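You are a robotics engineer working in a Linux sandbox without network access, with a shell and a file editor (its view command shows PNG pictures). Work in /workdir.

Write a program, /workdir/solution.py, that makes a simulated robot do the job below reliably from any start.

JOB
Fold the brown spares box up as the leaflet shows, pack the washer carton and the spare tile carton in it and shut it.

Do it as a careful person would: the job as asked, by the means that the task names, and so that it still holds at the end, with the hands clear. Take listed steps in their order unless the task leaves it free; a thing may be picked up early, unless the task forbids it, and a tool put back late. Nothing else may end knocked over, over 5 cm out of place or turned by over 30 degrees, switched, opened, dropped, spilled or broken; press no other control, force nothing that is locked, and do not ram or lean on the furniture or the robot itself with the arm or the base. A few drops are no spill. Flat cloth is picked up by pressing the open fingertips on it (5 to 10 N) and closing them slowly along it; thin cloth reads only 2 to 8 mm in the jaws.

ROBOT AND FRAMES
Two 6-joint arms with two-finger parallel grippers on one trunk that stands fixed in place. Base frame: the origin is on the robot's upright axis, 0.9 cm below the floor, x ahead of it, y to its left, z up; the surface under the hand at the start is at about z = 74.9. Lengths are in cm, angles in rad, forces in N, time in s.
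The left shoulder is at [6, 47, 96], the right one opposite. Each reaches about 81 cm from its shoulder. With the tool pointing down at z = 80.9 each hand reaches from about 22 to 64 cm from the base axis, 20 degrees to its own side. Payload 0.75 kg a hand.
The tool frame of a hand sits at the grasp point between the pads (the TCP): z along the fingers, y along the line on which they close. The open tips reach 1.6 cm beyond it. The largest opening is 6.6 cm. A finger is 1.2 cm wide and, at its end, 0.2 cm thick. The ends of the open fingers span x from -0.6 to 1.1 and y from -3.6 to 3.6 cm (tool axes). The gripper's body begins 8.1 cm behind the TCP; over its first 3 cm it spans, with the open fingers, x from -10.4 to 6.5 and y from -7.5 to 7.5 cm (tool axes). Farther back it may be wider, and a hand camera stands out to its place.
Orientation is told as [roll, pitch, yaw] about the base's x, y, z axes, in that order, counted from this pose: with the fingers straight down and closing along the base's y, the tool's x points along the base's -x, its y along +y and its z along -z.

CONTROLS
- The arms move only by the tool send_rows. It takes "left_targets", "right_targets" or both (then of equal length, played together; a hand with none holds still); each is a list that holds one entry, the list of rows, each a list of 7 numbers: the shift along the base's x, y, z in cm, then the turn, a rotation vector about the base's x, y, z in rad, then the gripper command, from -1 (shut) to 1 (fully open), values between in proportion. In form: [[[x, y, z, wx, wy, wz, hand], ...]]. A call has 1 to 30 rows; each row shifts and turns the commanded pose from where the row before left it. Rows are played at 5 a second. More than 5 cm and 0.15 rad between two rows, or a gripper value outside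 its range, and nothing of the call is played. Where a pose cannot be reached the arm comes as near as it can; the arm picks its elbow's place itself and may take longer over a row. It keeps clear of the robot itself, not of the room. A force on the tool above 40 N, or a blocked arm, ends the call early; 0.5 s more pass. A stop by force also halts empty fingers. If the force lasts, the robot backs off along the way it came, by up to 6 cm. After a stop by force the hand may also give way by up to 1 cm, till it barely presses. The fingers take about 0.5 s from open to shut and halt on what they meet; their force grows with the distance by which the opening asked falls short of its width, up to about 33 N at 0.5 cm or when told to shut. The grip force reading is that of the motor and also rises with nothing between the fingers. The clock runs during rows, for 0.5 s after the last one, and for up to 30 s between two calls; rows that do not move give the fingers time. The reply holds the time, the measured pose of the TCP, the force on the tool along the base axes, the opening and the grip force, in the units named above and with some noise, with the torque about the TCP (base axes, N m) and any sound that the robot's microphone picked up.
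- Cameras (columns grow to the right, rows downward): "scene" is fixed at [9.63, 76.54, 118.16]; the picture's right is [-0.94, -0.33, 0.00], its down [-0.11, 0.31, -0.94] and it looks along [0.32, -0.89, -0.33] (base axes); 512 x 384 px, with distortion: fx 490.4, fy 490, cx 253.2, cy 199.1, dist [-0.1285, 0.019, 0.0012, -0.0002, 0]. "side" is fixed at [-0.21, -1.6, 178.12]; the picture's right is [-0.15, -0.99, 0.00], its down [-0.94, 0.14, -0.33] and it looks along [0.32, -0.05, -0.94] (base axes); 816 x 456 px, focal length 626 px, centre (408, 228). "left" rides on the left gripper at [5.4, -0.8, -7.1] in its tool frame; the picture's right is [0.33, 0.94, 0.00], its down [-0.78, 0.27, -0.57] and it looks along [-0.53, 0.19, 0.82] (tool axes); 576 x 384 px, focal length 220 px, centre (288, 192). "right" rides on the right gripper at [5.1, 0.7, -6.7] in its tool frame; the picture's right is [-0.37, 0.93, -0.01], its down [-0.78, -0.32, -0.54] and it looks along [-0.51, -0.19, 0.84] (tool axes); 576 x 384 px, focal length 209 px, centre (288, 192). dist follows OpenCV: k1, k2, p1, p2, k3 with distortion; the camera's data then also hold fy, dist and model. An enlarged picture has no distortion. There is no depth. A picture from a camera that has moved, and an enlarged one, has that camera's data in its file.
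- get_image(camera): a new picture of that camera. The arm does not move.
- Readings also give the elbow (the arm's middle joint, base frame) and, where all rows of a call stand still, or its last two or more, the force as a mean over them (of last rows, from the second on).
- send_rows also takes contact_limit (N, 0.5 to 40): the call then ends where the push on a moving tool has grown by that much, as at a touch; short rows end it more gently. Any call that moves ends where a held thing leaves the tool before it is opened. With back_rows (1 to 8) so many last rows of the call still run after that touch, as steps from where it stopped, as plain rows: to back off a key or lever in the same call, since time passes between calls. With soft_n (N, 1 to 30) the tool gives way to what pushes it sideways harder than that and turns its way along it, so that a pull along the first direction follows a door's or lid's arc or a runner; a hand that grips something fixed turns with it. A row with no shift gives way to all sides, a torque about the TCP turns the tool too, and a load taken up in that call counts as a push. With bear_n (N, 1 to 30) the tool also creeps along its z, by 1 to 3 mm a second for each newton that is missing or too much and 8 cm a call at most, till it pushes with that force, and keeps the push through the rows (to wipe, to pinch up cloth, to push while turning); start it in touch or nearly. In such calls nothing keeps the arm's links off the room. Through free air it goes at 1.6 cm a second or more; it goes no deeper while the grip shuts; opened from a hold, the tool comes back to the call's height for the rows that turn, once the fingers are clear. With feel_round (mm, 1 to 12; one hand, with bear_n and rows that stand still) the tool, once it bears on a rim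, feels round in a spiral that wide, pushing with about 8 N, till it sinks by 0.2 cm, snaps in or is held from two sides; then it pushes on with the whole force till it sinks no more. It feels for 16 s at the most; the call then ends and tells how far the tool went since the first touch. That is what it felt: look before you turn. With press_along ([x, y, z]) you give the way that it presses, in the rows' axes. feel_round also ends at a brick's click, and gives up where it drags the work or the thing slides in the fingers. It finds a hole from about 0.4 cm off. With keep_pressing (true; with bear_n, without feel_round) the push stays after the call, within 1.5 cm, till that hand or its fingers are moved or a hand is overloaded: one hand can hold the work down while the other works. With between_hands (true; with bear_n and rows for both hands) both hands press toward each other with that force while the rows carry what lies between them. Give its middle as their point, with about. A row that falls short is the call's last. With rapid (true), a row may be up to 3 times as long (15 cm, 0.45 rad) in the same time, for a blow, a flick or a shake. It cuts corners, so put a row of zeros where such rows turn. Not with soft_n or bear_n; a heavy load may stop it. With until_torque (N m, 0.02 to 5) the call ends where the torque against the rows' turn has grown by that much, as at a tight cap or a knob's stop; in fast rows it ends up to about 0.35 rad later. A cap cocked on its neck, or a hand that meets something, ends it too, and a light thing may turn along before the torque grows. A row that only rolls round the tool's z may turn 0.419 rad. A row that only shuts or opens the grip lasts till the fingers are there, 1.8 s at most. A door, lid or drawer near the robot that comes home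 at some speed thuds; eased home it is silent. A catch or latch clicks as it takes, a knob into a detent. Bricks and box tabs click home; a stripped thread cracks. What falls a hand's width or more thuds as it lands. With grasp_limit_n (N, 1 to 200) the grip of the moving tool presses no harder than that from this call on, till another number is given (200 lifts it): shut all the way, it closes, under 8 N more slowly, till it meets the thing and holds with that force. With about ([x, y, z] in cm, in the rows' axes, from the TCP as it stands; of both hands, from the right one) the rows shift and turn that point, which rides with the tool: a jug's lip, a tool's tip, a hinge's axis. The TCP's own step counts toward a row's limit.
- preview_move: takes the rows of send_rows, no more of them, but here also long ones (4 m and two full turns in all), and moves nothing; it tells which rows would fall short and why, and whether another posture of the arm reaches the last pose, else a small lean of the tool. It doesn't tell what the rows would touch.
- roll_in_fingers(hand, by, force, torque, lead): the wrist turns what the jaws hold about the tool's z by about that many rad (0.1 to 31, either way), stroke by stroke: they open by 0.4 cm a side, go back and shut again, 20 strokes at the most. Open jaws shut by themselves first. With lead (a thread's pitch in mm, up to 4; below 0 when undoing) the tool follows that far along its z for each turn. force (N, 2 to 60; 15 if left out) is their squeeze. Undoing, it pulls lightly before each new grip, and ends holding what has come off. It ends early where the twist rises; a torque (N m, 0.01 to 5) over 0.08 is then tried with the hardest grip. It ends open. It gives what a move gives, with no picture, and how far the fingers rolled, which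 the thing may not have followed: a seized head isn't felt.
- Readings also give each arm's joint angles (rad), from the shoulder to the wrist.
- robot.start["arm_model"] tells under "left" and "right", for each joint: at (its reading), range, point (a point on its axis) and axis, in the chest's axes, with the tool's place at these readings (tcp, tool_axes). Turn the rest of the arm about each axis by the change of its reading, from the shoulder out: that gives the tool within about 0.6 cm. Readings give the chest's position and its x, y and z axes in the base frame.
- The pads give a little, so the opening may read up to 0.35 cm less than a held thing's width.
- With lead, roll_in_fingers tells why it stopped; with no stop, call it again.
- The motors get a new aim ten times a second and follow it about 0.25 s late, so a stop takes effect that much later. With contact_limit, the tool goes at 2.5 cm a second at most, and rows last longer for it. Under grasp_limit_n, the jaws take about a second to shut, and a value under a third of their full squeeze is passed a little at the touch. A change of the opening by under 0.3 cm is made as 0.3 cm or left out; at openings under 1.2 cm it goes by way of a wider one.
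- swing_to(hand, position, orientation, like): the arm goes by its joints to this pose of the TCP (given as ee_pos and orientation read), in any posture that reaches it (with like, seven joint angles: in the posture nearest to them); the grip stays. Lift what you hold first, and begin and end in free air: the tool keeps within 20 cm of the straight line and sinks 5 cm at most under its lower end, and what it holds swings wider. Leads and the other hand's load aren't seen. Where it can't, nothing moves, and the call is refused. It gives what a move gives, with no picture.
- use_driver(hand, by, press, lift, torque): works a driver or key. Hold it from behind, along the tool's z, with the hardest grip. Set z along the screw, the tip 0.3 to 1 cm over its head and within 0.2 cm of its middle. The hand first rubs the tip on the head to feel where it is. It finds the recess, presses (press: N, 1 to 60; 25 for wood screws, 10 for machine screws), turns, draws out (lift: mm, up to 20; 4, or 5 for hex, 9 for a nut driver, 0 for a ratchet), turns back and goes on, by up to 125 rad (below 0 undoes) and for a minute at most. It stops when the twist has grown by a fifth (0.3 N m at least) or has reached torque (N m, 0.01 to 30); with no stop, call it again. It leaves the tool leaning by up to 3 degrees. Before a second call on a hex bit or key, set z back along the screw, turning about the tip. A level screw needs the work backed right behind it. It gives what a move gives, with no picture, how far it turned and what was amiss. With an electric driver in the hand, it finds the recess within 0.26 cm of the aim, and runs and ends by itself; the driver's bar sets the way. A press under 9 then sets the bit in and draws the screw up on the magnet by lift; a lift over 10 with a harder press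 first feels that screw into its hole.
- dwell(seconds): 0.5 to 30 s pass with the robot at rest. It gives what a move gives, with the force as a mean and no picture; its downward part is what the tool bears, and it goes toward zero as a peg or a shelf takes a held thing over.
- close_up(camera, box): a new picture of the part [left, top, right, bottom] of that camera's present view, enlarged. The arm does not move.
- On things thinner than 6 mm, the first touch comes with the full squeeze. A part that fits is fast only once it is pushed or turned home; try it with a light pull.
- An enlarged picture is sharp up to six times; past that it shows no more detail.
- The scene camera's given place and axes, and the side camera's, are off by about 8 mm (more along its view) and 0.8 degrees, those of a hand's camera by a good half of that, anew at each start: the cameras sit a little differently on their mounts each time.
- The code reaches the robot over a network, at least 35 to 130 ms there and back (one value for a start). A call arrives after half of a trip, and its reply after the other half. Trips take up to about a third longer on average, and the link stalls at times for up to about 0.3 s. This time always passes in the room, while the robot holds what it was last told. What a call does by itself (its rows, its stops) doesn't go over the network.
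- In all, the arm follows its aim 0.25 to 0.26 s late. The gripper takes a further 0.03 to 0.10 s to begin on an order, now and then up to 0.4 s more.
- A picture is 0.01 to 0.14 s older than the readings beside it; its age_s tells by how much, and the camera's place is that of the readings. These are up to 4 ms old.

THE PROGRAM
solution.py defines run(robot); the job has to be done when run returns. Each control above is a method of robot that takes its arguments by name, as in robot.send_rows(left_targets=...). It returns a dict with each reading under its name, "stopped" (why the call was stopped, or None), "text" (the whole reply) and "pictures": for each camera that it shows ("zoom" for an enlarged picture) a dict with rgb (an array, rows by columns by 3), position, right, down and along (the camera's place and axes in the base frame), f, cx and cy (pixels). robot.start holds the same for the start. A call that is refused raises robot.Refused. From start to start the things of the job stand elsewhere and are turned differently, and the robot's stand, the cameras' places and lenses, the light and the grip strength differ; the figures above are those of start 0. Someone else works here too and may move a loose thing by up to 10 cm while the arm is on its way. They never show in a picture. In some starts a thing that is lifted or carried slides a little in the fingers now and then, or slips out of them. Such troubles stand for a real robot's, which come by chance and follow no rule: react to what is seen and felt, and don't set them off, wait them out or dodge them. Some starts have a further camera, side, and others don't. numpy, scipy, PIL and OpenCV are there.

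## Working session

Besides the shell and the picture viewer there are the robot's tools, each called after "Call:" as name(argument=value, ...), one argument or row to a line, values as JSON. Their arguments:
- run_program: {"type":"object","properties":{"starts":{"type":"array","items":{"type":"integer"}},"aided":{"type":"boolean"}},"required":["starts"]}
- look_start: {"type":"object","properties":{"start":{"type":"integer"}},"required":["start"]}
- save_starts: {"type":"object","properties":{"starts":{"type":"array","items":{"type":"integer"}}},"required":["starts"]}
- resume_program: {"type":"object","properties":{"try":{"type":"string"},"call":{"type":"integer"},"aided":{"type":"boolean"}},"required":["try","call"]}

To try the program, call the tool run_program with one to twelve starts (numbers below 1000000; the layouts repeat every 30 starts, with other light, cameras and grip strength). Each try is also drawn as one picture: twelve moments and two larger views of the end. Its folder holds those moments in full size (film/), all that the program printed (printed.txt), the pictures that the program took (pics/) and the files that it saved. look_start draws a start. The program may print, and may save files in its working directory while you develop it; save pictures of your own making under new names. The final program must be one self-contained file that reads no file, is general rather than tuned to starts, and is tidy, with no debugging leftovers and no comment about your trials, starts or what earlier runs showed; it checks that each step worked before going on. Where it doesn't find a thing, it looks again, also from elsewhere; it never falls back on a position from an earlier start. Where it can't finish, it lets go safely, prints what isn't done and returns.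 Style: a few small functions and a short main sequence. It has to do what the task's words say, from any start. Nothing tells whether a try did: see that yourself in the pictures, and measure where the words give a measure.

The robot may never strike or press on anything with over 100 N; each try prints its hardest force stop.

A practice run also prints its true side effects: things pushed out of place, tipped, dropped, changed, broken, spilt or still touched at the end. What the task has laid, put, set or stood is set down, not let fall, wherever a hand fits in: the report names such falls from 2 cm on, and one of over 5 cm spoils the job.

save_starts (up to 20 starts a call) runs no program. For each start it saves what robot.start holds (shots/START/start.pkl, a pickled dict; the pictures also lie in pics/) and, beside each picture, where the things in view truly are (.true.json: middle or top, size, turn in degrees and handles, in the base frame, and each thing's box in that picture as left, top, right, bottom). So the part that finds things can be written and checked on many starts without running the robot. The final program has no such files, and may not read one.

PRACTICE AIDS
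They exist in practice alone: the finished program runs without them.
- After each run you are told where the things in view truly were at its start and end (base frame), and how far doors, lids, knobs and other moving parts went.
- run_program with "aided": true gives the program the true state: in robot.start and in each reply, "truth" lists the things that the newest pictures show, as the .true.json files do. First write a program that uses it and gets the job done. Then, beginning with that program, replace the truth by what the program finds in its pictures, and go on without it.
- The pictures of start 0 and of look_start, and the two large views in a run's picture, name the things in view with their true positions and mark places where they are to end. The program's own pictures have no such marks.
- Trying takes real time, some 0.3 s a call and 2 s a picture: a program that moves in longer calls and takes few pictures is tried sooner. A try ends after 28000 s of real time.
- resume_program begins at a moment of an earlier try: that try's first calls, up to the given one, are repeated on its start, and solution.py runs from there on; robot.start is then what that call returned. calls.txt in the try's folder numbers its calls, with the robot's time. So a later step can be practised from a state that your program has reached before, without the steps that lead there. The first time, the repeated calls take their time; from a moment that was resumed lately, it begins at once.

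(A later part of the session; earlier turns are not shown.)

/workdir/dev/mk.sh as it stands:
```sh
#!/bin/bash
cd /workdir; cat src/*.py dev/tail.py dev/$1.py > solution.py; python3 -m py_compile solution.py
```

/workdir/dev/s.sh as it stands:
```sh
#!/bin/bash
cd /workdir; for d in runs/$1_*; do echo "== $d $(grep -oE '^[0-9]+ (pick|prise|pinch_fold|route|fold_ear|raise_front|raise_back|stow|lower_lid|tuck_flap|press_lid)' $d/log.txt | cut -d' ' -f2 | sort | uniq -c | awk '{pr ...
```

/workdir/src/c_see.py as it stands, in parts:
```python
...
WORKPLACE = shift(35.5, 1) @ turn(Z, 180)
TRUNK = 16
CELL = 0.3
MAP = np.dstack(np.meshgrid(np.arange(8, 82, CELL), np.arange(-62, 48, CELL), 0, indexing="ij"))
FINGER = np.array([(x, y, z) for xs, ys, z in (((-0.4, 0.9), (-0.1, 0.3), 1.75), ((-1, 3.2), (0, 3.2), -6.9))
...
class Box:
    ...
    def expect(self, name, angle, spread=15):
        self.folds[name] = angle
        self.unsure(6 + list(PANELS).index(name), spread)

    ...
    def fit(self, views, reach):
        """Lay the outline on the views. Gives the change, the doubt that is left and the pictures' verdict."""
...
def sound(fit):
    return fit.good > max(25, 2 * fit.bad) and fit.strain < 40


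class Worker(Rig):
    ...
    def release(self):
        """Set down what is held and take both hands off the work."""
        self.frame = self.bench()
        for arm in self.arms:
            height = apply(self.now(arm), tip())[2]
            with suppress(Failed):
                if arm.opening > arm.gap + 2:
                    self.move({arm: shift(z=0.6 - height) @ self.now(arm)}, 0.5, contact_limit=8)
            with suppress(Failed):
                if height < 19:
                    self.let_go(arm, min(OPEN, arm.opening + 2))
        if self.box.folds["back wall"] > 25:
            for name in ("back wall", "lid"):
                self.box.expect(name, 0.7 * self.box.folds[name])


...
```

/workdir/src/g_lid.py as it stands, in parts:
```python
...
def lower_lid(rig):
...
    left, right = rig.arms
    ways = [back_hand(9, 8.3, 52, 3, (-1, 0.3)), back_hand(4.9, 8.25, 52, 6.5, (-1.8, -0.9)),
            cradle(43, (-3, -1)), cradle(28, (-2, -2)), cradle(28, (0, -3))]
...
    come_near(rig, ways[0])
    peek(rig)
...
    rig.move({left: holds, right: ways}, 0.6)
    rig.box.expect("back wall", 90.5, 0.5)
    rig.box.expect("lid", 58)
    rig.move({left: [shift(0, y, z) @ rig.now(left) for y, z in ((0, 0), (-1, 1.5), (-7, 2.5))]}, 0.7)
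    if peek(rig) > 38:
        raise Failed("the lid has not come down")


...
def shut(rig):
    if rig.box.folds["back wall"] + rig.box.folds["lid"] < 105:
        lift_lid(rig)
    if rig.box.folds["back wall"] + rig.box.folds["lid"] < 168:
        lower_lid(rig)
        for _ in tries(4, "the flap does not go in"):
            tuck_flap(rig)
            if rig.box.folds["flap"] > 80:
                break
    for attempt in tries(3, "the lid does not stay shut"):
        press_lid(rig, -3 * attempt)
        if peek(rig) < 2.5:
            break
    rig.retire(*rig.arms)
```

```bash
cd /workdir && grep -n "def follow\|def moved\|def study" src/c_see.py; grep -n "0.55 and" src/a_base.py; for s in 30 33 35 39 45 52; do sed '/TROUBLE tries/q' runs/072_start$s/log.txt | grep -oE '^[0-9]+ +look . .*fit [0-9]+/[0-9]+' | awk -v s=$s '{split($NF,a,"/"); if (a[2]>0.15*a[1]) printf "%s:%s%s %s  ", s,$1,$3,$NF}'; echo; done
```

```text
215:    def study(self, views, pose, reach=24):
230:    def moved(self, views):
243:    def follow(self, views):
181:            if reached and q[2] > 0.55 and q[4] > 0:
30:710l 71/19  30:713l 67/17  
33:741l 102/34  33:747l 103/29  33:753l 104/26  
35:12r 352/66  35:780l 103/25  35:787l 49/54  35:789l 58/62  35:792l 68/57  
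39:711l 90/17  39:718l 46/57  39:720l 53/69  39:722l 61/74  
45:403l 256/42  
52:728l 41/95  52:730l 43/75  52:732l 43/65  
```

```bash
cd /workdir && python3 - <<'E'
p='src/c_see.py'; s=open(p).read()
old='''        if self.box.folds["back wall"] > 25:
            for name in ("back wall", "lid"):
                self.box.expect(name, 0.7 * self.box.folds[name])
'''
new='''        if self.box.folds["flap"] > TUCKED:
            self.box.expect("lid", 80)
        elif self.box.folds["back wall"] > 25:
            self.box.expect("back wall", 40)
            self.box.expect("lid", self.box.folds["lid"] / 3)
'''
assert old in s
s=s.replace(old,new).replace("fit.good > max(25, 2 * fit.bad)","fit.good > max(25, 3 * fit.bad)").replace("TRUNK = 16\n","TRUNK = 16\nTUCKED = 72\n")
open(p,'w').write(s)
p='src/g_lid.py'; s=open(p).read()
s=s.replace('rig.box.folds["flap"] > 80','rig.box.folds["flap"] > TUCKED')
s=s.replace('''    rig.box.expect("lid", 58)
''','''    rig.box.expect("lid", 58)
    rig.box.expect("flap", 56, 5)
''')
open(p,'w').write(s)
E
dev/mk.sh g1 && grep -n "def lower_lid" -A20 src/g_lid.py
```

```text
166:def lower_lid(rig):
167-    """The left hand holds the front wall's top corner between its fingertips while the right one brings the lid over and its wings in."""
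168-    left, right = rig.arms
169-    ways = [back_hand(9, 8.3, 52, 3, (-1, 0.3)), back_hand(4.9, 8.25, 52, 6.5, (-1.8, -0.9)),
170-            cradle(43, (-3, -1)), cradle(28, (-2, -2)), cradle(28, (0, -3))]
171-    holds = [front_hand(-5.6, 4.8, 58, 2, (push, -12)) for push in (1, 2, 3, 2, 0)]
172-    come_near(rig, ways[0])
173-    peek(rig)
174-    rig.swing(left, front_hand(-8, 5.8, 58).pose, 2)
175-    rig.move({left: [front_hand(-5.6, 5.3, 58, 2), holds[-1]._replace(force=ZERO), holds[-1]]}, 0.4)
176-    rig.move({left: holds, right: ways}, 0.6)
177-    rig.box.expect("back wall", 90.5, 0.5)
178-    rig.box.expect("lid", 58)
179-    rig.box.expect("flap", 56, 5)
180-    rig.move({left: [shift(0, y, z) @ rig.now(left) for y, z in ((0, 0), (-1, 1.5), (-7, 2.5))]}, 0.7)
181-    if peek(rig) > 38:
182-        raise Failed("the lid has not come down")
183-
184-
185-def tuck_flap(rig):
186-    """Push the flap in over the front wall, the lower finger meeting the wall as a gauge, and lower the lid."""
```

Call:
run_program(
  starts=[31,34,38,40,48,55,57,58],
  aided=true,
)

```text
start 31: the program ran to its end; ended at 1088 s after 416 calls; force stops 0; side effects: none; picture: runs/076_start31/film.png
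truly, at the start (base frame, cm): brown spares box middle [40.5, -9.6, 75.1], turned -104.0 degrees; washer carton middle [38.7, 25.0, 75.8], turned 175.0 degrees; brown spares box inside top [40.6, -9.7, 75.2], turned -104.0 degrees; spare tile carton middle [42.2, 12.1, 75.9], turned -48.0 degrees; brown spares box front wall middle [31.8, -7.5, 75.1], turned to -0.0 degrees (shut 90.0, open 0.0); brown spares box wall top middle [29.3, -6.9, 75.1], turned to -0.0 degrees (shut 90.0, open 0.0); brown spares box inner wall middle [26.8, -6.3, 75.1], turned to -0.0 degrees (shut 90.0, open 0.0); brown spares box right front ear middle [29.2, -17.1, 75.1], turned to -0.0 degrees (shut 90.0, open 0.0); brown spares box left front ear middle [33.9, 2.1, 75.1], turned to -0.0 degrees (shut 90.0, open 0.0); brown spares box right side middle [38.1, -19.3, 75.1], turned to -0.0 degrees (shut 90.0, open 0.0); brown spares box left side middle [42.8, 0.0, 75.1], turned to -0.0 degrees (shut 90.0, open 0.0); brown spares box back wall middle [49.1, -11.7, 75.1], turned to -0.0 degrees (shut 90.0, open 0.0); brown spares box right back ear middle [46.8, -21.3, 75.1], turned to 0.0 degrees (shut 90.0, open 0.0); brown spares box left back ear middle [51.4, -2.1, 75.1], turned to 0.0 degrees (shut 90.0, open 0.0); brown spares box lid middle [57.3, -13.7, 75.1], turned to -0.0 degrees (shut 90.0, open 0.0); brown spares box right lid wing middle [55.5, -22.4, 75.1], turned to 0.0 degrees (shut 90.0, open 0.0)
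truly, at the end (base frame, cm): brown spares box middle [35.6, 0.8, 75.1], turned 180.0 degrees; washer carton middle [38.7, 25.0, 75.8], turned 175.0 degrees; brown spares box inside top [35.6, 0.6, 75.2], turned 180.0 degrees; spare tile carton middle [40.2, 34.7, 75.9], turned -23.0 degrees; brown spares box lid flap middle [35.5, -24.5, 75.1], turned to 0.0 degrees (shut 90.0, open 0.0); brown spares box lid middle [35.5, -16.6, 75.1], turned to 0.2 degrees (shut 90.0, open 0.0); brown spares box left lid wing middle [44.4, -16.9, 75.1], turned to 0.0 degrees (shut 90.0, open 0.0); valve housing middle [44.1, -37.9, 78.3], turned -134.0 degrees; brown spares box right lid wing middle [26.6, -16.8, 75.1], turned to 0.1 degrees (shut 90.0, open 0.0); brown spares box back wall middle [35.6, -8.2, 75.1], turned to -0.2 degrees (shut 90.0, open 0.0); brown spares box right back ear middle [27.5, -8.1, 77.3], turned to -0.3 degrees (shut 90.0, open 0.0); yellow float middle [30.2, -36.2, 76.4], turned -131.0 degrees; brown spares box left back ear middle [45.5, -8.1, 75.1], turned to 0.1 degrees (shut 90.0, open 0.0); brown spares box right side middle [27.5, 0.8, 77.3], turned to 79.6 degrees (shut 90.0, open 0.0); brown spares box inner wall middle [35.7, 14.8, 75.1], turned to -0.0 degrees (shut 90.0, open 0.0); brown spares box left side middle [45.5, 0.7, 75.1], turned to 0.1 degrees (shut 90.0, open 0.0)
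truly, parts that move: brown spares box front wall turns from 90 (shut) to 0 (open) degrees: -0 at the start, -0 to 0.5 on the way, 0.5 at the end; brown spares box wall top turns from 90 (shut) to 0 (open) degrees: -0 at the start, -0 to -0 on the way, -0 at the end; brown spares box inner wall turns from 90 (shut) to 0 (open) degrees: -0 at the start, -0 to -0 on the way, -0 at the end; brown spares box right front ear turns from 90 (shut) to 0 (open) degrees: -0 at the start, -0.3 to -0 on the way, -0.3 at the end; brown spares box left front ear turns from 90 (shut) to 0 (open) degrees: -0 at the start, -0 to 0.8 on the way, 0.8 at the end; brown spares box right side turns from 90 (shut) to 0 (open) degrees: -0 at the start, -0 to 134.3 on the way, 79.6 at the end; brown spares box left side turns from 90 (shut) to 0 (open) degrees: -0 at the start, -0 to 0.1 on the way, 0.1 at the end; brown spares box back wall turns from 90 (shut) to 0 (open) degrees: -0 at the start, -0.4 to -0 on the way, -0.2 at the end

start 34: the program ran to its end; ended at 2333 s after 863 calls; force stops 0; side effects: none; picture: runs/076_start34/film.png
truly, at the start (base frame, cm): brown spares box middle [36.4, -12.4, 74.1], turned -93.0 degrees; washer carton middle [49.7, 8.0, 75.0], turned 31.0 degrees; brown spares box inside top [36.6, -12.4, 74.2], turned -93.0 degrees; spare tile carton middle [54.1, 17.4, 74.9], turned -121.0 degrees; brown spares box right side middle [35.9, -22.3, 74.1], turned to -0.0 degrees (shut 90.0, open 0.0); brown spares box right back ear middle [44.7, -22.8, 74.1], turned to 0.0 degrees (shut 90.0, open 0.0); brown spares box back wall middle [45.3, -12.9, 74.1], turned to -0.0 degrees (shut 90.0, open 0.0); brown spares box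 right front ear middle [26.7, -21.8, 74.1], turned to -0.0 degrees (shut 90.0, open 0.0); brown spares box front wall middle [27.5, -12.0, 74.1], turned to -0.0 degrees (shut 90.0, open 0.0); brown spares box wall top middle [24.9, -11.8, 74.1], turned to -0.0 degrees (shut 90.0, open 0.0); brown spares box left side middle [36.9, -2.5, 74.1], turned to -0.0 degrees (shut 90.0, open 0.0); brown spares box right lid wing middle [53.5, -22.2, 74.1], turned to 0.0 degrees (shut 90.0, open 0.0); brown spares box lid middle [53.7, -13.3, 74.1], turned to -0.0 degrees (shut 90.0, open 0.0); brown spares box inner wall middle [22.3, -11.7, 74.1], turned to -0.0 degrees (shut 90.0, open 0.0); brown spares box left back ear middle [45.8, -3.0, 74.1], turned to 0.0 degrees (shut 90.0, open 0.0); brown spares box left front ear middle [27.7, -2.1, 74.1], turned to -0.0 degrees (shut 90.0, open 0.0)
truly, at the end (base frame, cm): brown spares box middle [35.8, 5.4, 74.1], turned -178.0 degrees; washer carton middle [39.2, 5.4, 75.3], turned 95.0 degrees; brown spares box inside top [35.8, 5.3, 74.2], turned -178.0 degrees; spare tile carton middle [32.8, 5.0, 75.2], turned -88.0 degrees; valve housing middle [39.7, -44.5, 77.0], turned -105.0 degrees; yellow float middle [25.2, -40.8, 75.4], turned -83.0 degrees; seal ring middle [26.3, -48.6, 74.4], turned -110.0 degrees; plunger tube middle [48.9, -46.2, 78.0], turned -157.0 degrees; ring weight middle [43.4, -52.4, 74.5], turned -82.0 degrees; brown spares box wall top middle [35.5, 11.8, 78.7], turned to 82.0 degrees (shut 90.0, open 0.0); valve base middle [35.9, -63.0, 77.7], turned -142.0 degrees; brown spares box front wall middle [35.5, 12.1, 76.4], turned to 89.4 degrees (shut 90.0, open 0.0); brown spares box right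 front ear middle [30.7, 11.6, 76.4], turned to 89.6 degrees (shut 90.0, open 0.0); brown spares box inner wall middle [35.5, 11.4, 76.5], turned to 97.0 degrees (shut 90.0, open 0.0); brown spares box lid flap middle [35.6, 10.9, 76.2], turned to 84.2 degrees (shut 90.0, open 0.0); brown spares box left front ear middle [40.3, 12.0, 76.4], turned to 89.6 degrees (shut 90.0, open 0.0)
truly, parts that move: brown spares box right side turns from 90 (shut) to 0 (open) degrees: -0 at the start, -0 to 130.4 on the way, 89.7 at the end; brown spares box right back ear turns from 90 (shut) to 0 (open) degrees: 0 at the start, 0 to 145.1 on the way, 89.6 at the end; brown spares box back wall turns from 90 (shut) to 0 (open) degrees: -0 at the start, -1 to 90.6 on the way, 87.4 at the end; brown spares box right front ear turns from 90 (shut) to 0 (open) degrees: -0 at the start, -0 to 139.6 on the way, 89.6 at the end; brown spares box front wall turns from 90 (shut) to 0 (open) degrees: -0 at the start, -0 to 90.7 on the way, 89.4 at the end; brown spares box wall top turns from 90 (shut) to 0 (open) degrees: -0 at the start, -0 to 97.5 on the way, 82 at the end; brown spares box left side turns from 90 (shut) to 0 (open) degrees: -0 at the start, -0 to 140.2 on the way, 89.7 at the end; brown spares box right lid wing turns from 90 (shut) to 0 (open) degrees: 0 at the start, 0 to 154.1 on the way, 91.4 at the end

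start 38: the program ran to its end; ended at 1715 s after 647 calls; force stops 0; side effects: flush leaflet was pushed out of place; picture: runs/076_start38/film.png
truly, at the start (base frame, cm): brown spares box middle [33.1, -5.4, 73.5], turned -90.0 degrees; washer carton middle [26.7, 15.9, 74.2], turned -44.0 degrees; brown spares box inside top [33.3, -5.4, 73.6], turned -90.0 degrees; spare tile carton middle [41.3, 19.8, 74.4], turned -107.0 degrees; brown spares box right back ear middle [41.9, -15.3, 73.5], turned to 0.0 degrees (shut 90.0, open 0.0); brown spares box right side middle [33.1, -15.3, 73.5], turned to -0.0 degrees (shut 90.0, open 0.0); brown spares box back wall middle [42.0, -5.4, 73.5], turned to -0.0 degrees (shut 90.0, open 0.0); brown spares box right lid wing middle [50.7, -14.3, 73.5], turned to 0.0 degrees (shut 90.0, open 0.0); brown spares box lid middle [50.4, -5.5, 73.5], turned to -0.0 degrees (shut 90.0, open 0.0); plunger tube middle [53.0, -27.0, 77.9], turned -74.0 degrees; yellow float middle [35.3, -29.9, 74.9], turned -70.0 degrees; brown spares box right front ear middle [23.9, -15.3, 73.5], turned to -0.0 degrees (shut 90.0, open 0.0); brown spares box front wall middle [24.2, -5.4, 73.5], turned to -0.0 degrees (shut 90.0, open 0.0); valve housing middle [46.2, -34.3, 76.8], turned -67.0 degrees; brown spares box left back ear middle [42.0, 4.4, 73.5], turned to 0.0 degrees (shut 90.0, open 0.0); brown spares box left side middle [33.1, 4.5, 73.5], turned to -0.0 degrees (shut 90.0, open 0.0)
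truly, at the end (base frame, cm): brown spares box middle [35.3, 0.4, 73.5], turned -179.0 degrees; washer carton middle [34.9, 28.1, 74.2], turned -21.0 degrees; brown spares box inside top [35.3, 0.2, 73.6], turned -179.0 degrees; spare tile carton middle [26.7, 24.6, 74.4], turned -116.0 degrees; brown spares box right side middle [27.3, 0.3, 75.7], turned to 82.5 degrees (shut 90.0, open 0.0); brown spares box right back ear middle [27.5, -8.6, 75.7], turned to 0.1 degrees (shut 90.0, open 0.0); brown spares box back wall middle [35.4, -8.5, 73.5], turned to -0.2 degrees (shut 90.0, open 0.0); brown spares box right front ear middle [27.2, 9.5, 75.7], turned to 0.1 degrees (shut 90.0, open 0.0); brown spares box left side middle [45.2, 0.6, 73.5], turned to 0.1 degrees (shut 90.0, open 0.0); brown spares box front wall middle [35.1, 9.3, 73.5], turned to 0.1 degrees (shut 90.0, open 0.0); brown spares box left back ear middle [45.3, -8.3, 73.5], turned to 0.2 degrees (shut 90.0, open 0.0); brown spares box wall top middle [35.1, 11.9, 73.5], turned to -0.0 degrees (shut 90.0, open 0.0); brown spares box lid middle [35.5, -16.9, 73.5], turned to 0.1 degrees (shut 90.0, open 0.0); brown spares box left front ear middle [45.0, 9.7, 73.5], turned to 0.3 degrees (shut 90.0, open 0.0); brown spares box inner wall middle [35.0, 14.5, 73.5], turned to -0.0 degrees (shut 90.0, open 0.0); brown spares box right lid wing middle [26.7, -17.3, 73.5], turned to 0.0 degrees (shut 90.0, open 0.0)
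truly, parts that move: brown spares box right back ear turns from 90 (shut) to 0 (open) degrees: 0 at the start, -9.4 to 0.1 on the way, 0.1 at the end; brown spares box right side turns from 90 (shut) to 0 (open) degrees: -0 at the start, -0 to 138.9 on the way, 82.5 at the end; brown spares box back wall turns from 90 (shut) to 0 (open) degrees: -0 at the start, -0.4 to 0.1 on the way, -0.2 at the end; brown spares box right lid wing turns from 90 (shut) to 0 (open) degrees: 0 at the start, 0 to 0 on the way, 0 at the end; brown spares box lid turns from 90 (shut) to 0 (open) degrees: -0 at the start, -0.1 to 0.2 on the way, 0.1 at the end; brown spares box right front ear turns from 90 (shut) to 0 (open) degrees: -0 at the start, -9.4 to 0.1 on the way, 0.1 at the end; brown spares box front wall turns from 90 (shut) to 0 (open) degrees: -0 at the start, -0 to 0.1 on the way, 0.1 at the end; brown spares box left back ear turns from 90 (shut) to 0 (open) degrees: 0 at the start, 0 to 0.2 on the way, 0.2 at the end

start 40: the program ran to its end; ended at 1968 s after 791 calls; force stops 0; side effects: none; picture: runs/076_start40/film.png
truly, at the start (base frame, cm): brown spares box middle [36.3, -19.1, 73.9], turned -100.0 degrees; washer carton middle [37.9, 9.1, 74.6], turned 51.0 degrees; brown spares box inside top [36.4, -19.1, 74.0], turned -100.0 degrees; spare tile carton middle [46.7, -3.6, 74.7], turned 96.0 degrees; brown spares box right back ear middle [43.2, -30.4, 73.9], turned to 0.0 degrees (shut 90.0, open 0.0); brown spares box right side middle [34.5, -28.9, 73.9], turned to -0.0 degrees (shut 90.0, open 0.0); valve housing middle [31.5, -44.6, 76.8], turned -75.0 degrees; brown spares box back wall middle [45.1, -20.7, 73.9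], turned to -0.0 degrees (shut 90.0, open 0.0); brown spares box left front ear middle [29.0, -7.7, 73.9], turned to -0.0 degrees (shut 90.0, open 0.0); brown spares box right lid wing middle [52.0, -30.9, 73.9], turned to 0.0 degrees (shut 90.0, open 0.0); brown spares box left side middle [38.0, -9.3, 73.9], turned to -0.0 degrees (shut 90.0, open 0.0); brown spares box right front ear middle [25.5, -27.2, 73.9], turned to -0.0 degrees (shut 90.0, open 0.0); brown spares box lid middle [53.3, -22.2, 73.9], turned to -0.0 degrees (shut 90.0, open 0.0); brown spares box front wall middle [27.5, -17.5, 73.9], turned to -0.0 degrees (shut 90.0, open 0.0); plunger tube middle [42.7, -54.1, 77.9], turned -66.0 degrees; brown spares box wall top middle [24.9, -17.1, 73.9], turned to -0.0 degrees (shut 90.0, open 0.0)
truly, at the end (base frame, cm): brown spares box middle [36.2, 5.9, 73.9], turned 180.0 degrees; washer carton middle [32.7, 5.6, 74.9], turned 91.0 degrees; brown spares box inside top [36.2, 5.7, 74.0], turned 180.0 degrees; spare tile carton middle [39.2, 4.9, 75.0], turned 92.0 degrees; valve housing middle [31.5, -44.6, 76.8], turned -75.0 degrees; yellow float middle [20.8, -44.2, 75.1], turned -135.0 degrees; plunger tube middle [42.7, -54.1, 77.9], turned -66.0 degrees; ring weight middle [34.4, -59.4, 74.4], turned -132.0 degrees; brown spares box wall top middle [36.3, 12.2, 78.4], turned to 82.6 degrees (shut 90.0, open 0.0); brown spares box right front ear middle [31.5, 12.2, 76.1], turned to 89.6 degrees (shut 90.0, open 0.0); brown spares box front wall middle [36.3, 12.6, 76.1], turned to 89.4 degrees (shut 90.0, open 0.0); brown spares box inner wall middle [36.2, 11.9, 76.2], turned to 96.4 degrees (shut 90.0, open 0.0); brown spares box lid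 flap middle [36.2, 11.4, 76.5], turned to 86.6 degrees (shut 90.0, open 0.0); brown spares box left front ear middle [41.1, 12.2, 76.2], turned to 89.6 degrees (shut 90.0, open 0.0); seal ring middle [20.6, -61.7, 74.1], turned -100.0 degrees; leaflet middle [56.1, -62.5, 87.0], turned -99.0 degrees
truly, parts that move: brown spares box right back ear turns from 90 (shut) to 0 (open) degrees: 0 at the start, 0 to 142.5 on the way, 89.4 at the end; brown spares box right side turns from 90 (shut) to 0 (open) degrees: -0 at the start, -0 to 134 on the way, 90.1 at the end; brown spares box back wall turns from 90 (shut) to 0 (open) degrees: -0 at the start, -1.2 to 90.6 on the way, 87.2 at the end; brown spares box left front ear turns from 90 (shut) to 0 (open) degrees: -0 at the start, -5.8 to 137.7 on the way, 89.6 at the end; brown spares box right lid wing turns from 90 (shut) to 0 (open) degrees: 0 at the start, -0.2 to 155.9 on the way, 92.3 at the end; brown spares box left side turns from 90 (shut) to 0 (open) degrees: -0 at the start, -0 to 137.2 on the way, 89.1 at the end; brown spares box right front ear turns from 90 (shut) to 0 (open) degrees: -0 at the start, -0.1 to 144.7 on the way, 89.6 at the end; brown spares box lid turns from 90 (shut) to 0 (open) degrees: -0 at the start, -1.1 to 92.9 on the way, 92.9 at the end

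start 48: the program ran to its end; ended at 1498 s after 515 calls; force stops 0; side effects: none; picture: runs/076_start48/film.png
truly, at the start (base frame, cm): brown spares box middle [37.8, -28.6, 74.6], turned -98.0 degrees; washer carton middle [38.8, -7.8, 75.5], turned -7.0 degrees; brown spares box inside top [38.0, -28.6, 74.8], turned -98.0 degrees; spare tile carton middle [45.4, 0.6, 75.4], turned -99.0 degrees; brown spares box right side middle [36.4, -38.4, 74.6], turned to -0.0 degrees (shut 90.0, open 0.0); brown spares box left front ear middle [30.1, -17.5, 74.6], turned to -0.0 degrees (shut 90.0, open 0.0); brown spares box right front ear middle [27.3, -37.1, 74.6], turned to -0.0 degrees (shut 90.0, open 0.0); brown spares box right back ear middle [45.2, -39.7, 74.6], turned to 0.0 degrees (shut 90.0, open 0.0); brown spares box front wall middle [29.0, -27.3, 74.6], turned to -0.0 degrees (shut 90.0, open 0.0); brown spares box back wall middle [46.6, -29.9, 74.6], turned to -0.0 degrees (shut 90.0, open 0.0); valve housing middle [31.7, -57.1, 77.9], turned -120.0 degrees; brown spares box wall top middle [26.4, -27.0, 74.6], turned to -0.0 degrees (shut 90.0, open 0.0); brown spares box left side middle [39.2, -18.8, 74.6], turned to -0.0 degrees (shut 90.0, open 0.0); yellow float middle [22.8, -50.5, 75.9], turned -159.0 degrees; brown spares box inner wall middle [23.9, -26.6, 74.6], turned to 0.0 degrees (shut 90.0, open 0.0); brown spares box right lid wing middle [53.9, -39.9, 74.6], turned to 0.0 degrees (shut 90.0, open 0.0)
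truly, at the end (base frame, cm): brown spares box middle [35.7, 0.7, 74.6], turned -180.0 degrees; washer carton middle [44.2, 27.4, 75.5], turned 28.0 degrees; brown spares box inside top [35.7, 0.5, 74.8], turned -180.0 degrees; spare tile carton middle [35.2, 27.6, 75.4], turned -78.0 degrees; brown spares box left side middle [45.6, 0.7, 74.6], turned to 0.0 degrees (shut 90.0, open 0.0); brown spares box right side middle [27.6, 0.7, 76.8], turned to 79.4 degrees (shut 90.0, open 0.0); brown spares box back wall middle [35.7, -8.2, 74.6], turned to -0.2 degrees (shut 90.0, open 0.0); brown spares box front wall middle [35.7, 9.6, 74.6], turned to 0.4 degrees (shut 90.0, open 0.0); brown spares box left back ear middle [45.6, -8.1, 74.6], turned to 0.1 degrees (shut 90.0, open 0.0); brown spares box right back ear middle [27.6, -8.1, 76.8], turned to -0.1 degrees (shut 90.0, open 0.0); brown spares box left front ear middle [45.6, 9.9, 74.7], turned to 0.9 degrees (shut 90.0, open 0.0); brown spares box right front ear middle [27.6, 9.9, 76.8], turned to -0.1 degrees (shut 90.0, open 0.0); brown spares box wall top middle [35.7, 12.2, 74.6], turned to -0.0 degrees (shut 90.0, open 0.0); brown spares box inner wall middle [35.7, 14.8, 74.7], turned to -0.0 degrees (shut 90.0, open 0.0); brown spares box lid middle [35.7, -16.6, 74.6], turned to 0.3 degrees (shut 90.0, open 0.0); brown spares box left lid wing middle [44.6, -16.9, 74.6], turned to 0.0 degrees (shut 90.0, open 0.0)
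truly, parts that move: brown spares box right side turns from 90 (shut) to 0 (open) degrees: -0 at the start, -0 to 134.2 on the way, 79.4 at the end; brown spares box left front ear turns from 90 (shut) to 0 (open) degrees: -0 at the start, -0 to 0.9 on the way, 0.9 at the end; brown spares box right front ear turns from 90 (shut) to 0 (open) degrees: -0 at the start, -0.1 to -0 on the way, -0.1 at the end; brown spares box right back ear turns from 90 (shut) to 0 (open) degrees: 0 at the start, -0.1 to 0 on the way, -0.1 at the end; brown spares box front wall turns from 90 (shut) to 0 (open) degrees: -0 at the start, -0 to 0.5 on the way, 0.4 at the end; brown spares box back wall turns from 90 (shut) to 0 (open) degrees: -0 at the start, -0.6 to -0 on the way, -0.2 at the end; brown spares box wall top turns from 90 (shut) to 0 (open) degrees: -0 at the start, -0 to -0 on the way, -0 at the end; brown spares box left side turns from 90 (shut) to 0 (open) degrees: -0 at the start, -0 to -0 on the way, 0 at the end

start 55: the program ran to its end; ended at 801 s after 310 calls; force stops 0; side effects: none; picture: runs/076_start55/film.png
truly, at the start (base frame, cm): brown spares box middle [33.1, -1.1, 73.2], turned -98.0 degrees; washer carton middle [30.9, 19.5, 74.0], turned 36.0 degrees; brown spares box inside top [33.2, -1.1, 73.3], turned -98.0 degrees; spare tile carton middle [42.1, 13.7, 74.0], turned 139.0 degrees; brown spares box right side middle [31.6, -10.9, 73.2], turned to -0.0 degrees (shut 90.0, open 0.0); brown spares box right back ear middle [40.4, -12.1, 73.2], turned to 0.0 degrees (shut 90.0, open 0.0); brown spares box back wall middle [41.9, -2.4, 73.2], turned to -0.0 degrees (shut 90.0, open 0.0); brown spares box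 right front ear middle [22.5, -9.5, 73.2], turned to -0.0 degrees (shut 90.0, open 0.0); brown spares box front wall middle [24.2, 0.3, 73.2], turned to -0.0 degrees (shut 90.0, open 0.0); brown spares box wall top middle [21.7, 0.6, 73.2], turned to -0.0 degrees (shut 90.0, open 0.0); brown spares box right lid wing middle [49.2, -12.4, 73.2], turned to 0.0 degrees (shut 90.0, open 0.0); leaflet middle [62.8, 29.7, 86.3], turned -92.0 degrees; brown spares box lid middle [50.2, -3.6, 73.2], turned to -0.0 degrees (shut 90.0, open 0.0); brown spares box inner wall middle [19.2, 1.0, 73.2], turned to 0.0 degrees (shut 90.0, open 0.0); brown spares box left side middle [34.5, 8.8, 73.2], turned to -0.0 degrees (shut 90.0, open 0.0); brown spares box left back ear middle [43.3, 7.4, 73.2], turned to 0.0 degrees (shut 90.0, open 0.0)
truly, at the end (base frame, cm): brown spares box middle [33.0, 0.9, 73.2], turned -98.0 degrees; washer carton middle [35.6, 29.0, 74.0], turned 52.0 degrees; brown spares box inside top [33.2, 0.9, 73.3], turned -98.0 degrees; spare tile carton middle [41.3, 24.0, 74.0], turned 147.0 degrees; brown spares box left side middle [34.5, 10.7, 73.2], turned to 0.3 degrees (shut 90.0, open 0.0); brown spares box front wall middle [24.2, 2.2, 73.2], turned to 0.1 degrees (shut 90.0, open 0.0); brown spares box right side middle [31.7, -7.7, 75.1], turned to 60.8 degrees (shut 90.0, open 0.0); brown spares box left front ear middle [25.4, 12.1, 73.2], turned to 0.0 degrees (shut 90.0, open 0.0); brown spares box wall top middle [21.6, 2.6, 73.2], turned to -0.0 degrees (shut 90.0, open 0.0); brown spares box back wall middle [41.8, -0.4, 73.2], turned to 0.0 degrees (shut 90.0, open 0.0); brown spares box right front ear middle [22.6, -6.4, 75.1],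 turned to 0.0 degrees (shut 90.0, open 0.0); brown spares box left back ear middle [43.2, 9.4, 73.2], turned to 0.1 degrees (shut 90.0, open 0.0); brown spares box inner wall middle [19.1, 3.0, 73.2], turned to -0.0 degrees (shut 90.0, open 0.0); brown spares box right back ear middle [40.5, -9.0, 75.1], turned to 0.0 degrees (shut 90.0, open 0.0); brown spares box lid middle [50.2, -1.6, 73.2], turned to -0.0 degrees (shut 90.0, open 0.0); brown spares box left lid wing middle [51.7, 7.1, 73.2], turned to 0.1 degrees (shut 90.0, open 0.0)
truly, parts that move: brown spares box right side turns from 90 (shut) to 0 (open) degrees: -0 at the start, -0 to 115.5 on the way, 60.8 at the end; brown spares box right back ear turns from 90 (shut) to 0 (open) degrees: 0 at the start, 0 to 0 on the way, 0 at the end; brown spares box back wall turns from 90 (shut) to 0 (open) degrees: -0 at the start, -0.1 to 0.2 on the way, 0 at the end; brown spares box right front ear turns from 90 (shut) to 0 (open) degrees: -0 at the start, -0 to -0 on the way, 0 at the end; brown spares box front wall turns from 90 (shut) to 0 (open) degrees: -0 at the start, -0 to 0.1 on the way, 0.1 at the end; brown spares box wall top turns from 90 (shut) to 0 (open) degrees: -0 at the start, -0 to -0 on the way, -0 at the end; brown spares box right lid wing turns from 90 (shut) to 0 (open) degrees: 0 at the start, 0 to 0 on the way, 0 at the end; brown spares box lid turns from 90 (shut) to 0 (open) degrees: -0 at the start, -0.1 to -0 on the way, -0 at the end

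start 57: the program ran to its end; ended at 1317 s after 526 calls; force stops 0; side effects: none; picture: runs/076_start57/film.png
truly, at the start (base frame, cm): brown spares box middle [46.3, -20.1, 74.4], turned -110.0 degrees; washer carton middle [32.5, -2.6, 75.1], turned 179.0 degrees; brown spares box inside top [46.4, -20.2, 74.5], turned -110.0 degrees; spare tile carton middle [48.1, 4.5, 75.2], turned -101.0 degrees; brown spares box right front ear middle [34.3, -26.4, 74.4], turned to -0.0 degrees (shut 90.0, open 0.0); brown spares box right side middle [43.0, -29.5, 74.4], turned to -0.0 degrees (shut 90.0, open 0.0); brown spares box front wall middle [37.9, -17.1, 74.4], turned to -0.0 degrees (shut 90.0, open 0.0); brown spares box wall top middle [35.4, -16.3, 74.4], turned to -0.0 degrees (shut 90.0, open 0.0); brown spares box inner wall middle [33.0, -15.4, 74.4], turned to 0.0 degrees (shut 90.0, open 0.0); brown spares box left front ear middle [40.9, -7.7, 74.4], turned to -0.0 degrees (shut 90.0, open 0.0); brown spares box right back ear middle [51.3, -32.4, 74.4], turned to 0.0 degrees (shut 90.0, open 0.0); brown spares box back wall middle [54.7, -23.1, 74.4], turned to -0.0 degrees (shut 90.0, open 0.0); brown spares box left side middle [49.6, -10.8, 74.4], turned to -0.0 degrees (shut 90.0, open 0.0); plunger tube middle [48.6, -49.2, 78.2], turned -117.0 degrees; brown spares box left back ear middle [57.9, -13.8, 74.4], turned to 0.0 degrees (shut 90.0, open 0.0); brown spares box right lid wing middle [59.9, -34.4, 74.4], turned to 0.0 degrees (shut 90.0, open 0.0)
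truly, at the end (base frame, cm): brown spares box middle [36.1, 1.2, 74.4], turned -179.0 degrees; washer carton middle [39.1, 27.7, 75.1], turned -149.0 degrees; brown spares box inside top [36.1, 1.0, 74.5], turned -179.0 degrees; spare tile carton middle [46.9, 24.3, 75.2], turned -80.0 degrees; brown spares box lid flap middle [36.4, -24.1, 74.4], turned to 0.0 degrees (shut 90.0, open 0.0); brown spares box lid middle [36.3, -16.1, 74.4], turned to 0.2 degrees (shut 90.0, open 0.0); brown spares box left lid wing middle [45.2, -16.3, 74.4], turned to 0.0 degrees (shut 90.0, open 0.0); brown spares box right lid wing middle [27.5, -16.5, 74.4], turned to 0.0 degrees (shut 90.0, open 0.0); brown spares box right back ear middle [28.2, -7.8, 76.6], turned to -0.6 degrees (shut 90.0, open 0.0); brown spares box back wall middle [36.2, -7.7, 74.4], turned to -0.2 degrees (shut 90.0, open 0.0); brown spares box left back ear middle [46.1, -7.5, 74.4], turned to 0.1 degrees (shut 90.0, open 0.0); brown spares box inner wall middle [35.9, 15.3, 74.4], turned to -0.0 degrees (shut 90.0, open 0.0); brown spares box right side middle [28.1, 1.1, 76.6], turned to 81.3 degrees (shut 90.0, open 0.0); brown spares box left side middle [46.0, 1.3, 74.4], turned to 0.1 degrees (shut 90.0, open 0.0); brown spares box right front ear middle [28.0, 10.3, 76.6], turned to -0.6 degrees (shut 90.0, open 0.0); brown spares box wall top middle [36.0, 12.7, 74.4], turned to -0.0 degrees (shut 90.0, open 0.0)
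truly, parts that move: brown spares box right front ear turns from 90 (shut) to 0 (open) degrees: -0 at the start, -5.4 to -0 on the way, -0.6 at the end; brown spares box right side turns from 90 (shut) to 0 (open) degrees: -0 at the start, -0 to 137 on the way, 81.3 at the end; brown spares box front wall turns from 90 (shut) to 0 (open) degrees: -0 at the start, -0 to 0.4 on the way, 0.2 at the end; brown spares box wall top turns from 90 (shut) to 0 (open) degrees: -0 at the start, -0 to -0 on the way, -0 at the end; brown spares box inner wall turns from 90 (shut) to 0 (open) degrees: 0 at the start, 0 to 0 on the way, -0 at the end; brown spares box left front ear turns from 90 (shut) to 0 (open) degrees: -0 at the start, -0 to 0.6 on the way, 0.6 at the end; brown spares box right back ear turns from 90 (shut) to 0 (open) degrees: 0 at the start, -5.4 to 0 on the way, -0.6 at the end; brown spares box back wall turns from 90 (shut) to 0 (open) degrees: -0 at the start, -0.6 to 0.1 on the way, -0.2 at the end

start 58: the program ran to its end; ended at 1205 s after 423 calls; force stops 0; side effects: none; picture: runs/076_start58/film.png
truly, at the start (base frame, cm): brown spares box middle [41.6, -27.1, 74.5], turned -124.0 degrees; washer carton middle [44.8, 4.1, 75.4], turned 160.0 degrees; brown spares box inside top [41.7, -27.2, 74.7], turned -124.0 degrees; spare tile carton middle [40.7, -6.2, 75.3], turned -49.0 degrees; valve housing middle [33.8, -51.4, 77.5], turned -118.0 degrees; brown spares box left front ear middle [39.6, -13.7, 74.5], turned to -0.0 degrees (shut 90.0, open 0.0); brown spares box right back ear middle [43.4, -40.2, 74.5], turned to 0.0 degrees (shut 90.0, open 0.0); brown spares box right side middle [36.0, -35.3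, 74.5], turned to -0.0 degrees (shut 90.0, open 0.0); brown spares box inner wall middle [30.0, -19.2, 74.5], turned to 0.0 degrees (shut 90.0, open 0.0); brown spares box right lid wing middle [51.2, -44.3, 74.5], turned to 0.0 degrees (shut 90.0, open 0.0); leaflet middle [64.7, 2.9, 87.7], turned -101.0 degrees; brown spares box wall top middle [32.1, -20.6, 74.5], turned to -0.0 degrees (shut 90.0, open 0.0); brown spares box back wall middle [49.0, -32.1, 74.5], turned to -0.0 degrees (shut 90.0, open 0.0); plunger tube middle [42.5, -62.7, 78.6], turned -100.0 degrees; brown spares box front wall middle [34.2, -22.0, 74.5], turned to -0.0 degrees (shut 90.0, open 0.0); brown spares box left side middle [47.2, -18.9, 74.5], turned to -0.0 degrees (shut 90.0, open 0.0)
truly, at the end (base frame, cm): brown spares box middle [35.3, 0.4, 74.5], turned 179.0 degrees; washer carton middle [34.2, 26.9, 75.4], turned 173.0 degrees; brown spares box inside top [35.3, 0.2, 74.7], turned 179.0 degrees; spare tile carton middle [43.6, 24.6, 75.3], turned -22.0 degrees; brown spares box right side middle [27.2, 0.5, 76.8], turned to 79.0 degrees (shut 90.0, open 0.0); brown spares box left side middle [45.2, 0.2, 74.5], turned to 0.1 degrees (shut 90.0, open 0.0); brown spares box back wall middle [35.2, -8.6, 74.5], turned to -0.1 degrees (shut 90.0, open 0.0); brown spares box front wall middle [35.4, 9.3, 74.5], turned to 0.1 degrees (shut 90.0, open 0.0); brown spares box right back ear middle [27.1, -8.4, 76.8], turned to -0.0 degrees (shut 90.0, open 0.0); brown spares box right front ear middle [27.3, 9.7, 76.7], turned to -0.0 degrees (shut 90.0, open 0.0); brown spares box left back ear middle [45.0, -8.6, 74.5], turned to -0.1 degrees (shut 90.0, open 0.0); brown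 spares box left front ear middle [45.3, 9.4, 74.6], turned to 0.5 degrees (shut 90.0, open 0.0); brown spares box wall top middle [35.4, 11.9, 74.5], turned to 0.0 degrees (shut 90.0, open 0.0); brown spares box inner wall middle [35.5, 14.4, 74.6], turned to 0.0 degrees (shut 90.0, open 0.0); brown spares box lid middle [35.0, -17.0, 74.5], turned to 0.2 degrees (shut 90.0, open 0.0); valve housing middle [33.8, -51.4, 77.5], turned -118.0 degrees
truly, parts that move: brown spares box left front ear turns from 90 (shut) to 0 (open) degrees: -0 at the start, -0 to 0.5 on the way, 0.5 at the end; brown spares box right back ear turns from 90 (shut) to 0 (open) degrees: 0 at the start, 0 to 0 on the way, -0 at the end; brown spares box right side turns from 90 (shut) to 0 (open) degrees: -0 at the start, -0 to 134.1 on the way, 79 at the end; brown spares box inner wall turns from 90 (shut) to 0 (open) degrees: 0 at the start, 0 to 0 on the way, 0 at the end; brown spares box right lid wing turns from 90 (shut) to 0 (open) degrees: 0 at the start, 0 to 0.1 on the way, 0.1 at the end; brown spares box wall top turns from 90 (shut) to 0 (open) degrees: -0 at the start, -0 to -0 on the way, 0 at the end; brown spares box back wall turns from 90 (shut) to 0 (open) degrees: -0 at the start, -0.6 to -0 on the way, -0.1 at the end; brown spares box front wall turns from 90 (shut) to 0 (open) degrees: -0 at the start, -0 to 0.1 on the way, 0.1 at the end
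```

```bash
cd /workdir; dev/s.sh 076
```

```text
== runs/076_start31 pick:1 pinch_fold:1 prise:2 route:2 
264 TROUBLE tries < look < slide < fold_sides < carry_out the box does not look as it should RS=80
313 TROUBLE tries < look < carry_out the box does not look as it should RS=80
363 TROUBLE tries < look < carry_out the box does not look as it should RS=80
413 TROUBLE tries < look < carry_out the box does not look as it should RS=80
416 GAVE UP the box does not look as it should
416 END RS=80 t=1088/938
== runs/076_start34 fold_ear:4 lower_lid:1 pick:4 pinch_fold:5 press_lid:1 prise:4 raise_back:1 raise_front:1 route:3 stow:2 tuck_flap:1 
470 TROUBLE find_box < look < raise_side < fold_sides < carry_out the box is not to be seen RS=77 LS=83
863 END FW=89 WT=82 IW=97 F=84 RFE=90 LFE=90 t=2333/1905
== runs/076_start38 pick:2 pinch_fold:2 prise:11 route:2 
462 TROUBLE swing < prise < raise_side < fold_sides < carry_out out of the left hand's reach RS=82
522 TROUBLE swing < prise < raise_side < fold_sides < carry_out out of the left hand's reach RS=82
581 TROUBLE swing < prise < raise_side < fold_sides < carry_out out of the left hand's reach RS=82
644 TROUBLE swing < prise < raise_side < fold_sides < carry_out out of the left hand's reach RS=82
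647 GAVE UP out of the left hand's reach
647 END RS=82 t=1715/1296
== runs/076_start40 fold_ear:4 lower_lid:2 pick:4 pinch_fold:5 press_lid:1 prise:4 raise_back:1 raise_front:1 route:2 stow:2 tuck_flap:1 
712 TROUBLE tries < peek < lower_lid < shut < carry_out the box is not to be seen from the front FW=89 WT=82 IW=97 BW=38 L=4 F=57 LS=89 RFE=90 RBE=86 LBE=84 RW=93 LW=95
791 END FW=89 WT=83 IW=96 F=87 RFE=90 LFE=90 t=1968/1745
== runs/076_start48 pick:2 pinch_fold:1 prise:7 route:2 
328 TROUBLE swing < prise < raise_side < fold_sides < carry_out out of the left hand's reach RS=79 LFE=1
389 TROUBLE swing < prise < raise_side < fold_sides < carry_out out of the left hand's reach RS=79 LFE=1
451 TROUBLE swing < prise < raise_side < fold_sides < carry_out out of the left hand's reach RS=79 LFE=1
512 TROUBLE swing < prise < raise_side < fold_sides < carry_out out of the left hand's reach RS=79 LFE=1
515 GAVE UP out of the left hand's reach
515 END RS=79 LFE=1 t=1498/1106
== runs/076_start55 pick:3 pinch_fold:5 prise:2 route:4 
239 TROUBLE take_up < pinch_fold < raise_side < slide < fold_sides < carry_out the right side is out of reach RS=61
261 TROUBLE take_up < pinch_fold < raise_side < slide < fold_sides < carry_out the right side is out of reach RS=61
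284 TROUBLE take_up < pinch_fold < raise_side < slide < fold_sides < carry_out the right side is out of reach RS=61
307 TROUBLE take_up < pinch_fold < raise_side < slide < fold_sides < carry_out the right side is out of reach RS=61
310 GAVE UP the right side is out of reach
310 END RS=61 t=801/746
== runs/076_start57 pick:2 pinch_fold:2 prise:4 route:2 
379 TROUBLE tries < look < slide < fold_sides < carry_out the box does not look as it should RS=81 RFE=-1 RBE=-1
427 TROUBLE tries < look < carry_out the box does not look as it should RS=81 RBE=-1
475 TROUBLE tries < look < carry_out the box does not look as it should RS=81 RFE=-1 RBE=-1
523 TROUBLE tries < look < carry_out the box does not look as it should RS=81 RFE=-1 RBE=-1
526 GAVE UP the box does not look as it should
526 END RS=81 RFE=-1 RBE=-1 t=1317/1101
== runs/076_start58 pick:2 pinch_fold:1 prise:6 route:2 
277 TROUBLE swing < prise < raise_side < fold_sides < carry_out out of the left hand's reach RS=79
325 TROUBLE swing < prise < raise_side < fold_sides < carry_out out of the left hand's reach RS=79
375 TROUBLE swing < prise < raise_side < fold_sides < carry_out out of the left hand's reach RS=79
420 TROUBLE swing < prise < raise_side < fold_sides < carry_out out of the left hand's reach RS=79
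423 GAVE UP out of the left hand's reach
423 END RS=79 t=1205/946
```

```bash
cd /workdir; for s in 31 57 34; do echo == $s; sed -n '/CK clear/,/TROUBLE/p' runs/076_start$s/log.txt | grep -vE 'unsound|jaws' | cut -c1-120 | head -22; done
```

```text
== 31
88 CK clear_workplace  t=259/221
88 route t=259/221
104   look r (40.5,-9.3,-103) moved -0.0,-0.0,0 fit 280/35/0 
104 prise right right side 2.2 t=308/260
133   look r (40.4,-9.6,-104) moved 0.3,-0.0,-0 fit 279/43/0 RS=18/18
133 prise right right side 1.4 t=368/332
164   look r (40.4,-9.5,-104) moved -0.2,-0.0,-0 fit 272/39/0 RS=39/37
164 pinch_fold right right side 4.5 148 36 t=432/401
202   look r (40.6,-9.2,-104) moved -0.3,0.2,-0 fit 255/34/1 RS=81/80
202 route t=497/481
226   look r (35.5,1.0,-180) moved 0.0,0.0,0 fit 188/68/1 
226   look r (35.5,1.0,-180) moved 0.0,0.0,0 fit 188/68/2 
232   look r (35.6,1.1,180) moved -0.1,-0.1,-0 fit 343/84/1 RS=84/80
241   look r (35.6,1.1,180) moved -0.0,0.0,0 fit 182/75/1 
241   look r (35.6,1.1,180) moved -0.0,0.0,0 fit 182/75/1 
248   look r (35.6,1.1,180) moved 0.0,-0.0,0 fit 333/86/0 
257   look r (35.6,1.1,180) moved 0.0,-0.0,-0 fit 181/78/1 
257   look r (35.6,1.1,180) moved 0.0,-0.0,-0 fit 181/78/1 
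264   look r (35.6,1.1,180) moved 0.0,-0.0,0 fit 327/88/1 
264 TROUBLE tries < look < slide < fold_sides < carry_out the box does not look as it should RS=80
== 57
107 CK clear_workplace  t=320/274
107 route t=320/274
123   look r (45.4,-20.4,-110) moved -0.0,-0.0,0 fit 328/12/1 
123 prise right right side 2.2 t=369/311
151   look r (44.9,-20.9,-110) moved 0.6,-0.3,-0 fit 317/11/1 
151 prise right right side 1.4 t=426/372
180   look r (44.5,-21.3,-111) moved 0.5,-0.3,-0 fit 310/12/1 
180 prise right right side 3 t=486/437
209   look r (44.5,-21.3,-111) moved 0.1,0.0,-0 fit 293/20/0 RS=19/19
209 prise right right side 0.6 t=546/533
240   look r (44.3,-21.3,-111) moved 0.0,-0.1,-1 fit 290/22/1 RS=39/37
240 pinch_fold right right side 4.5 148 36 t=608/609
278   look r (44.5,-21.1,-112) moved -0.2,0.1,-0 fit 280/2/0 RS=74/73
278 pinch_fold right right side 4.5 36 t=670/731
316   look r (44.7,-20.9,-112) moved -0.2,0.1,-0 fit 279/1/0 RS=82/81
316 route t=733/774
340   look r (35.5,1.0,-180) moved 0.0,0.0,0 fit 191/73/2 
340   look r (35.5,1.0,-180) moved 0.0,0.0,0 fit 191/73/2 
346   look r (35.4,1.0,-180) moved 0.1,-0.0,0 fit 342/81/0 
355   look r (35.4,1.0,-180) moved 0.0,0.0,0 fit 178/70/2 
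355   look r (35.4,1.0,-180) moved 0.0,0.0,0 fit 178/70/2 
362   look r (35.4,1.0,-180) moved -0.0,-0.0,0 fit 338/81/0 
== 34
120 CK clear_workplace  t=383/304
120 route t=383/304
137   look r (36.3,-12.5,-93) moved -0.0,0.0,-0 fit 252/52/0 
137 prise right right side 2.2 t=434/341
165   look r (36.2,-12.8,-93) moved 0.3,-0.1,-0 fit 251/49/0 RS=8/8
165 prise right right side 1.4 t=490/407
197   look r (36.2,-12.8,-93) moved 0.0,0.0,-0 fit 231/39/0 RS=29/29
197 pinch_fold right right side 4.5 148 36 t=554/505
227   look r (36.4,-12.4,-93) moved -0.4,0.1,0 fit 241/49/1 RS=44/42
227 pinch_fold right right side 4.5 36 t=612/577
265   look r (36.5,-12.3,-94) moved -0.1,0.1,-0 fit 218/41/0 RS=79/77
265 route t=677/698
287   look r (35.5,1.1,-180) moved -0.0,-0.1,0 fit 195/59/1 
305   look r (35.5,1.1,-180) moved -0.0,-0.0,-0 fit 313/78/1 
319   look r (35.5,1.1,-180) moved 0.0,0.0,0 fit 316/74/0 
344   look l (35.4,1.1,-180) moved 0.0,0.0,0 fit 204/54/1 
344 prise left left side 2.2 t=944/827
373   look l (35.1,1.2,-178) moved 0.3,-0.2,1 fit 197/65/0 LS=17/17
373 prise left left side 1.4 t=1007/873
404   look l (35.0,1.4,-178) moved 0.1,-0.2,1 fit 210/61/1 LS=40/39
404 pinch_fold left left side 4.5 148 36 t=1073/925
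442   look l (35.0,1.4,-178) moved -0.0,-0.0,0 fit 174/60/1 LS=75/83
```

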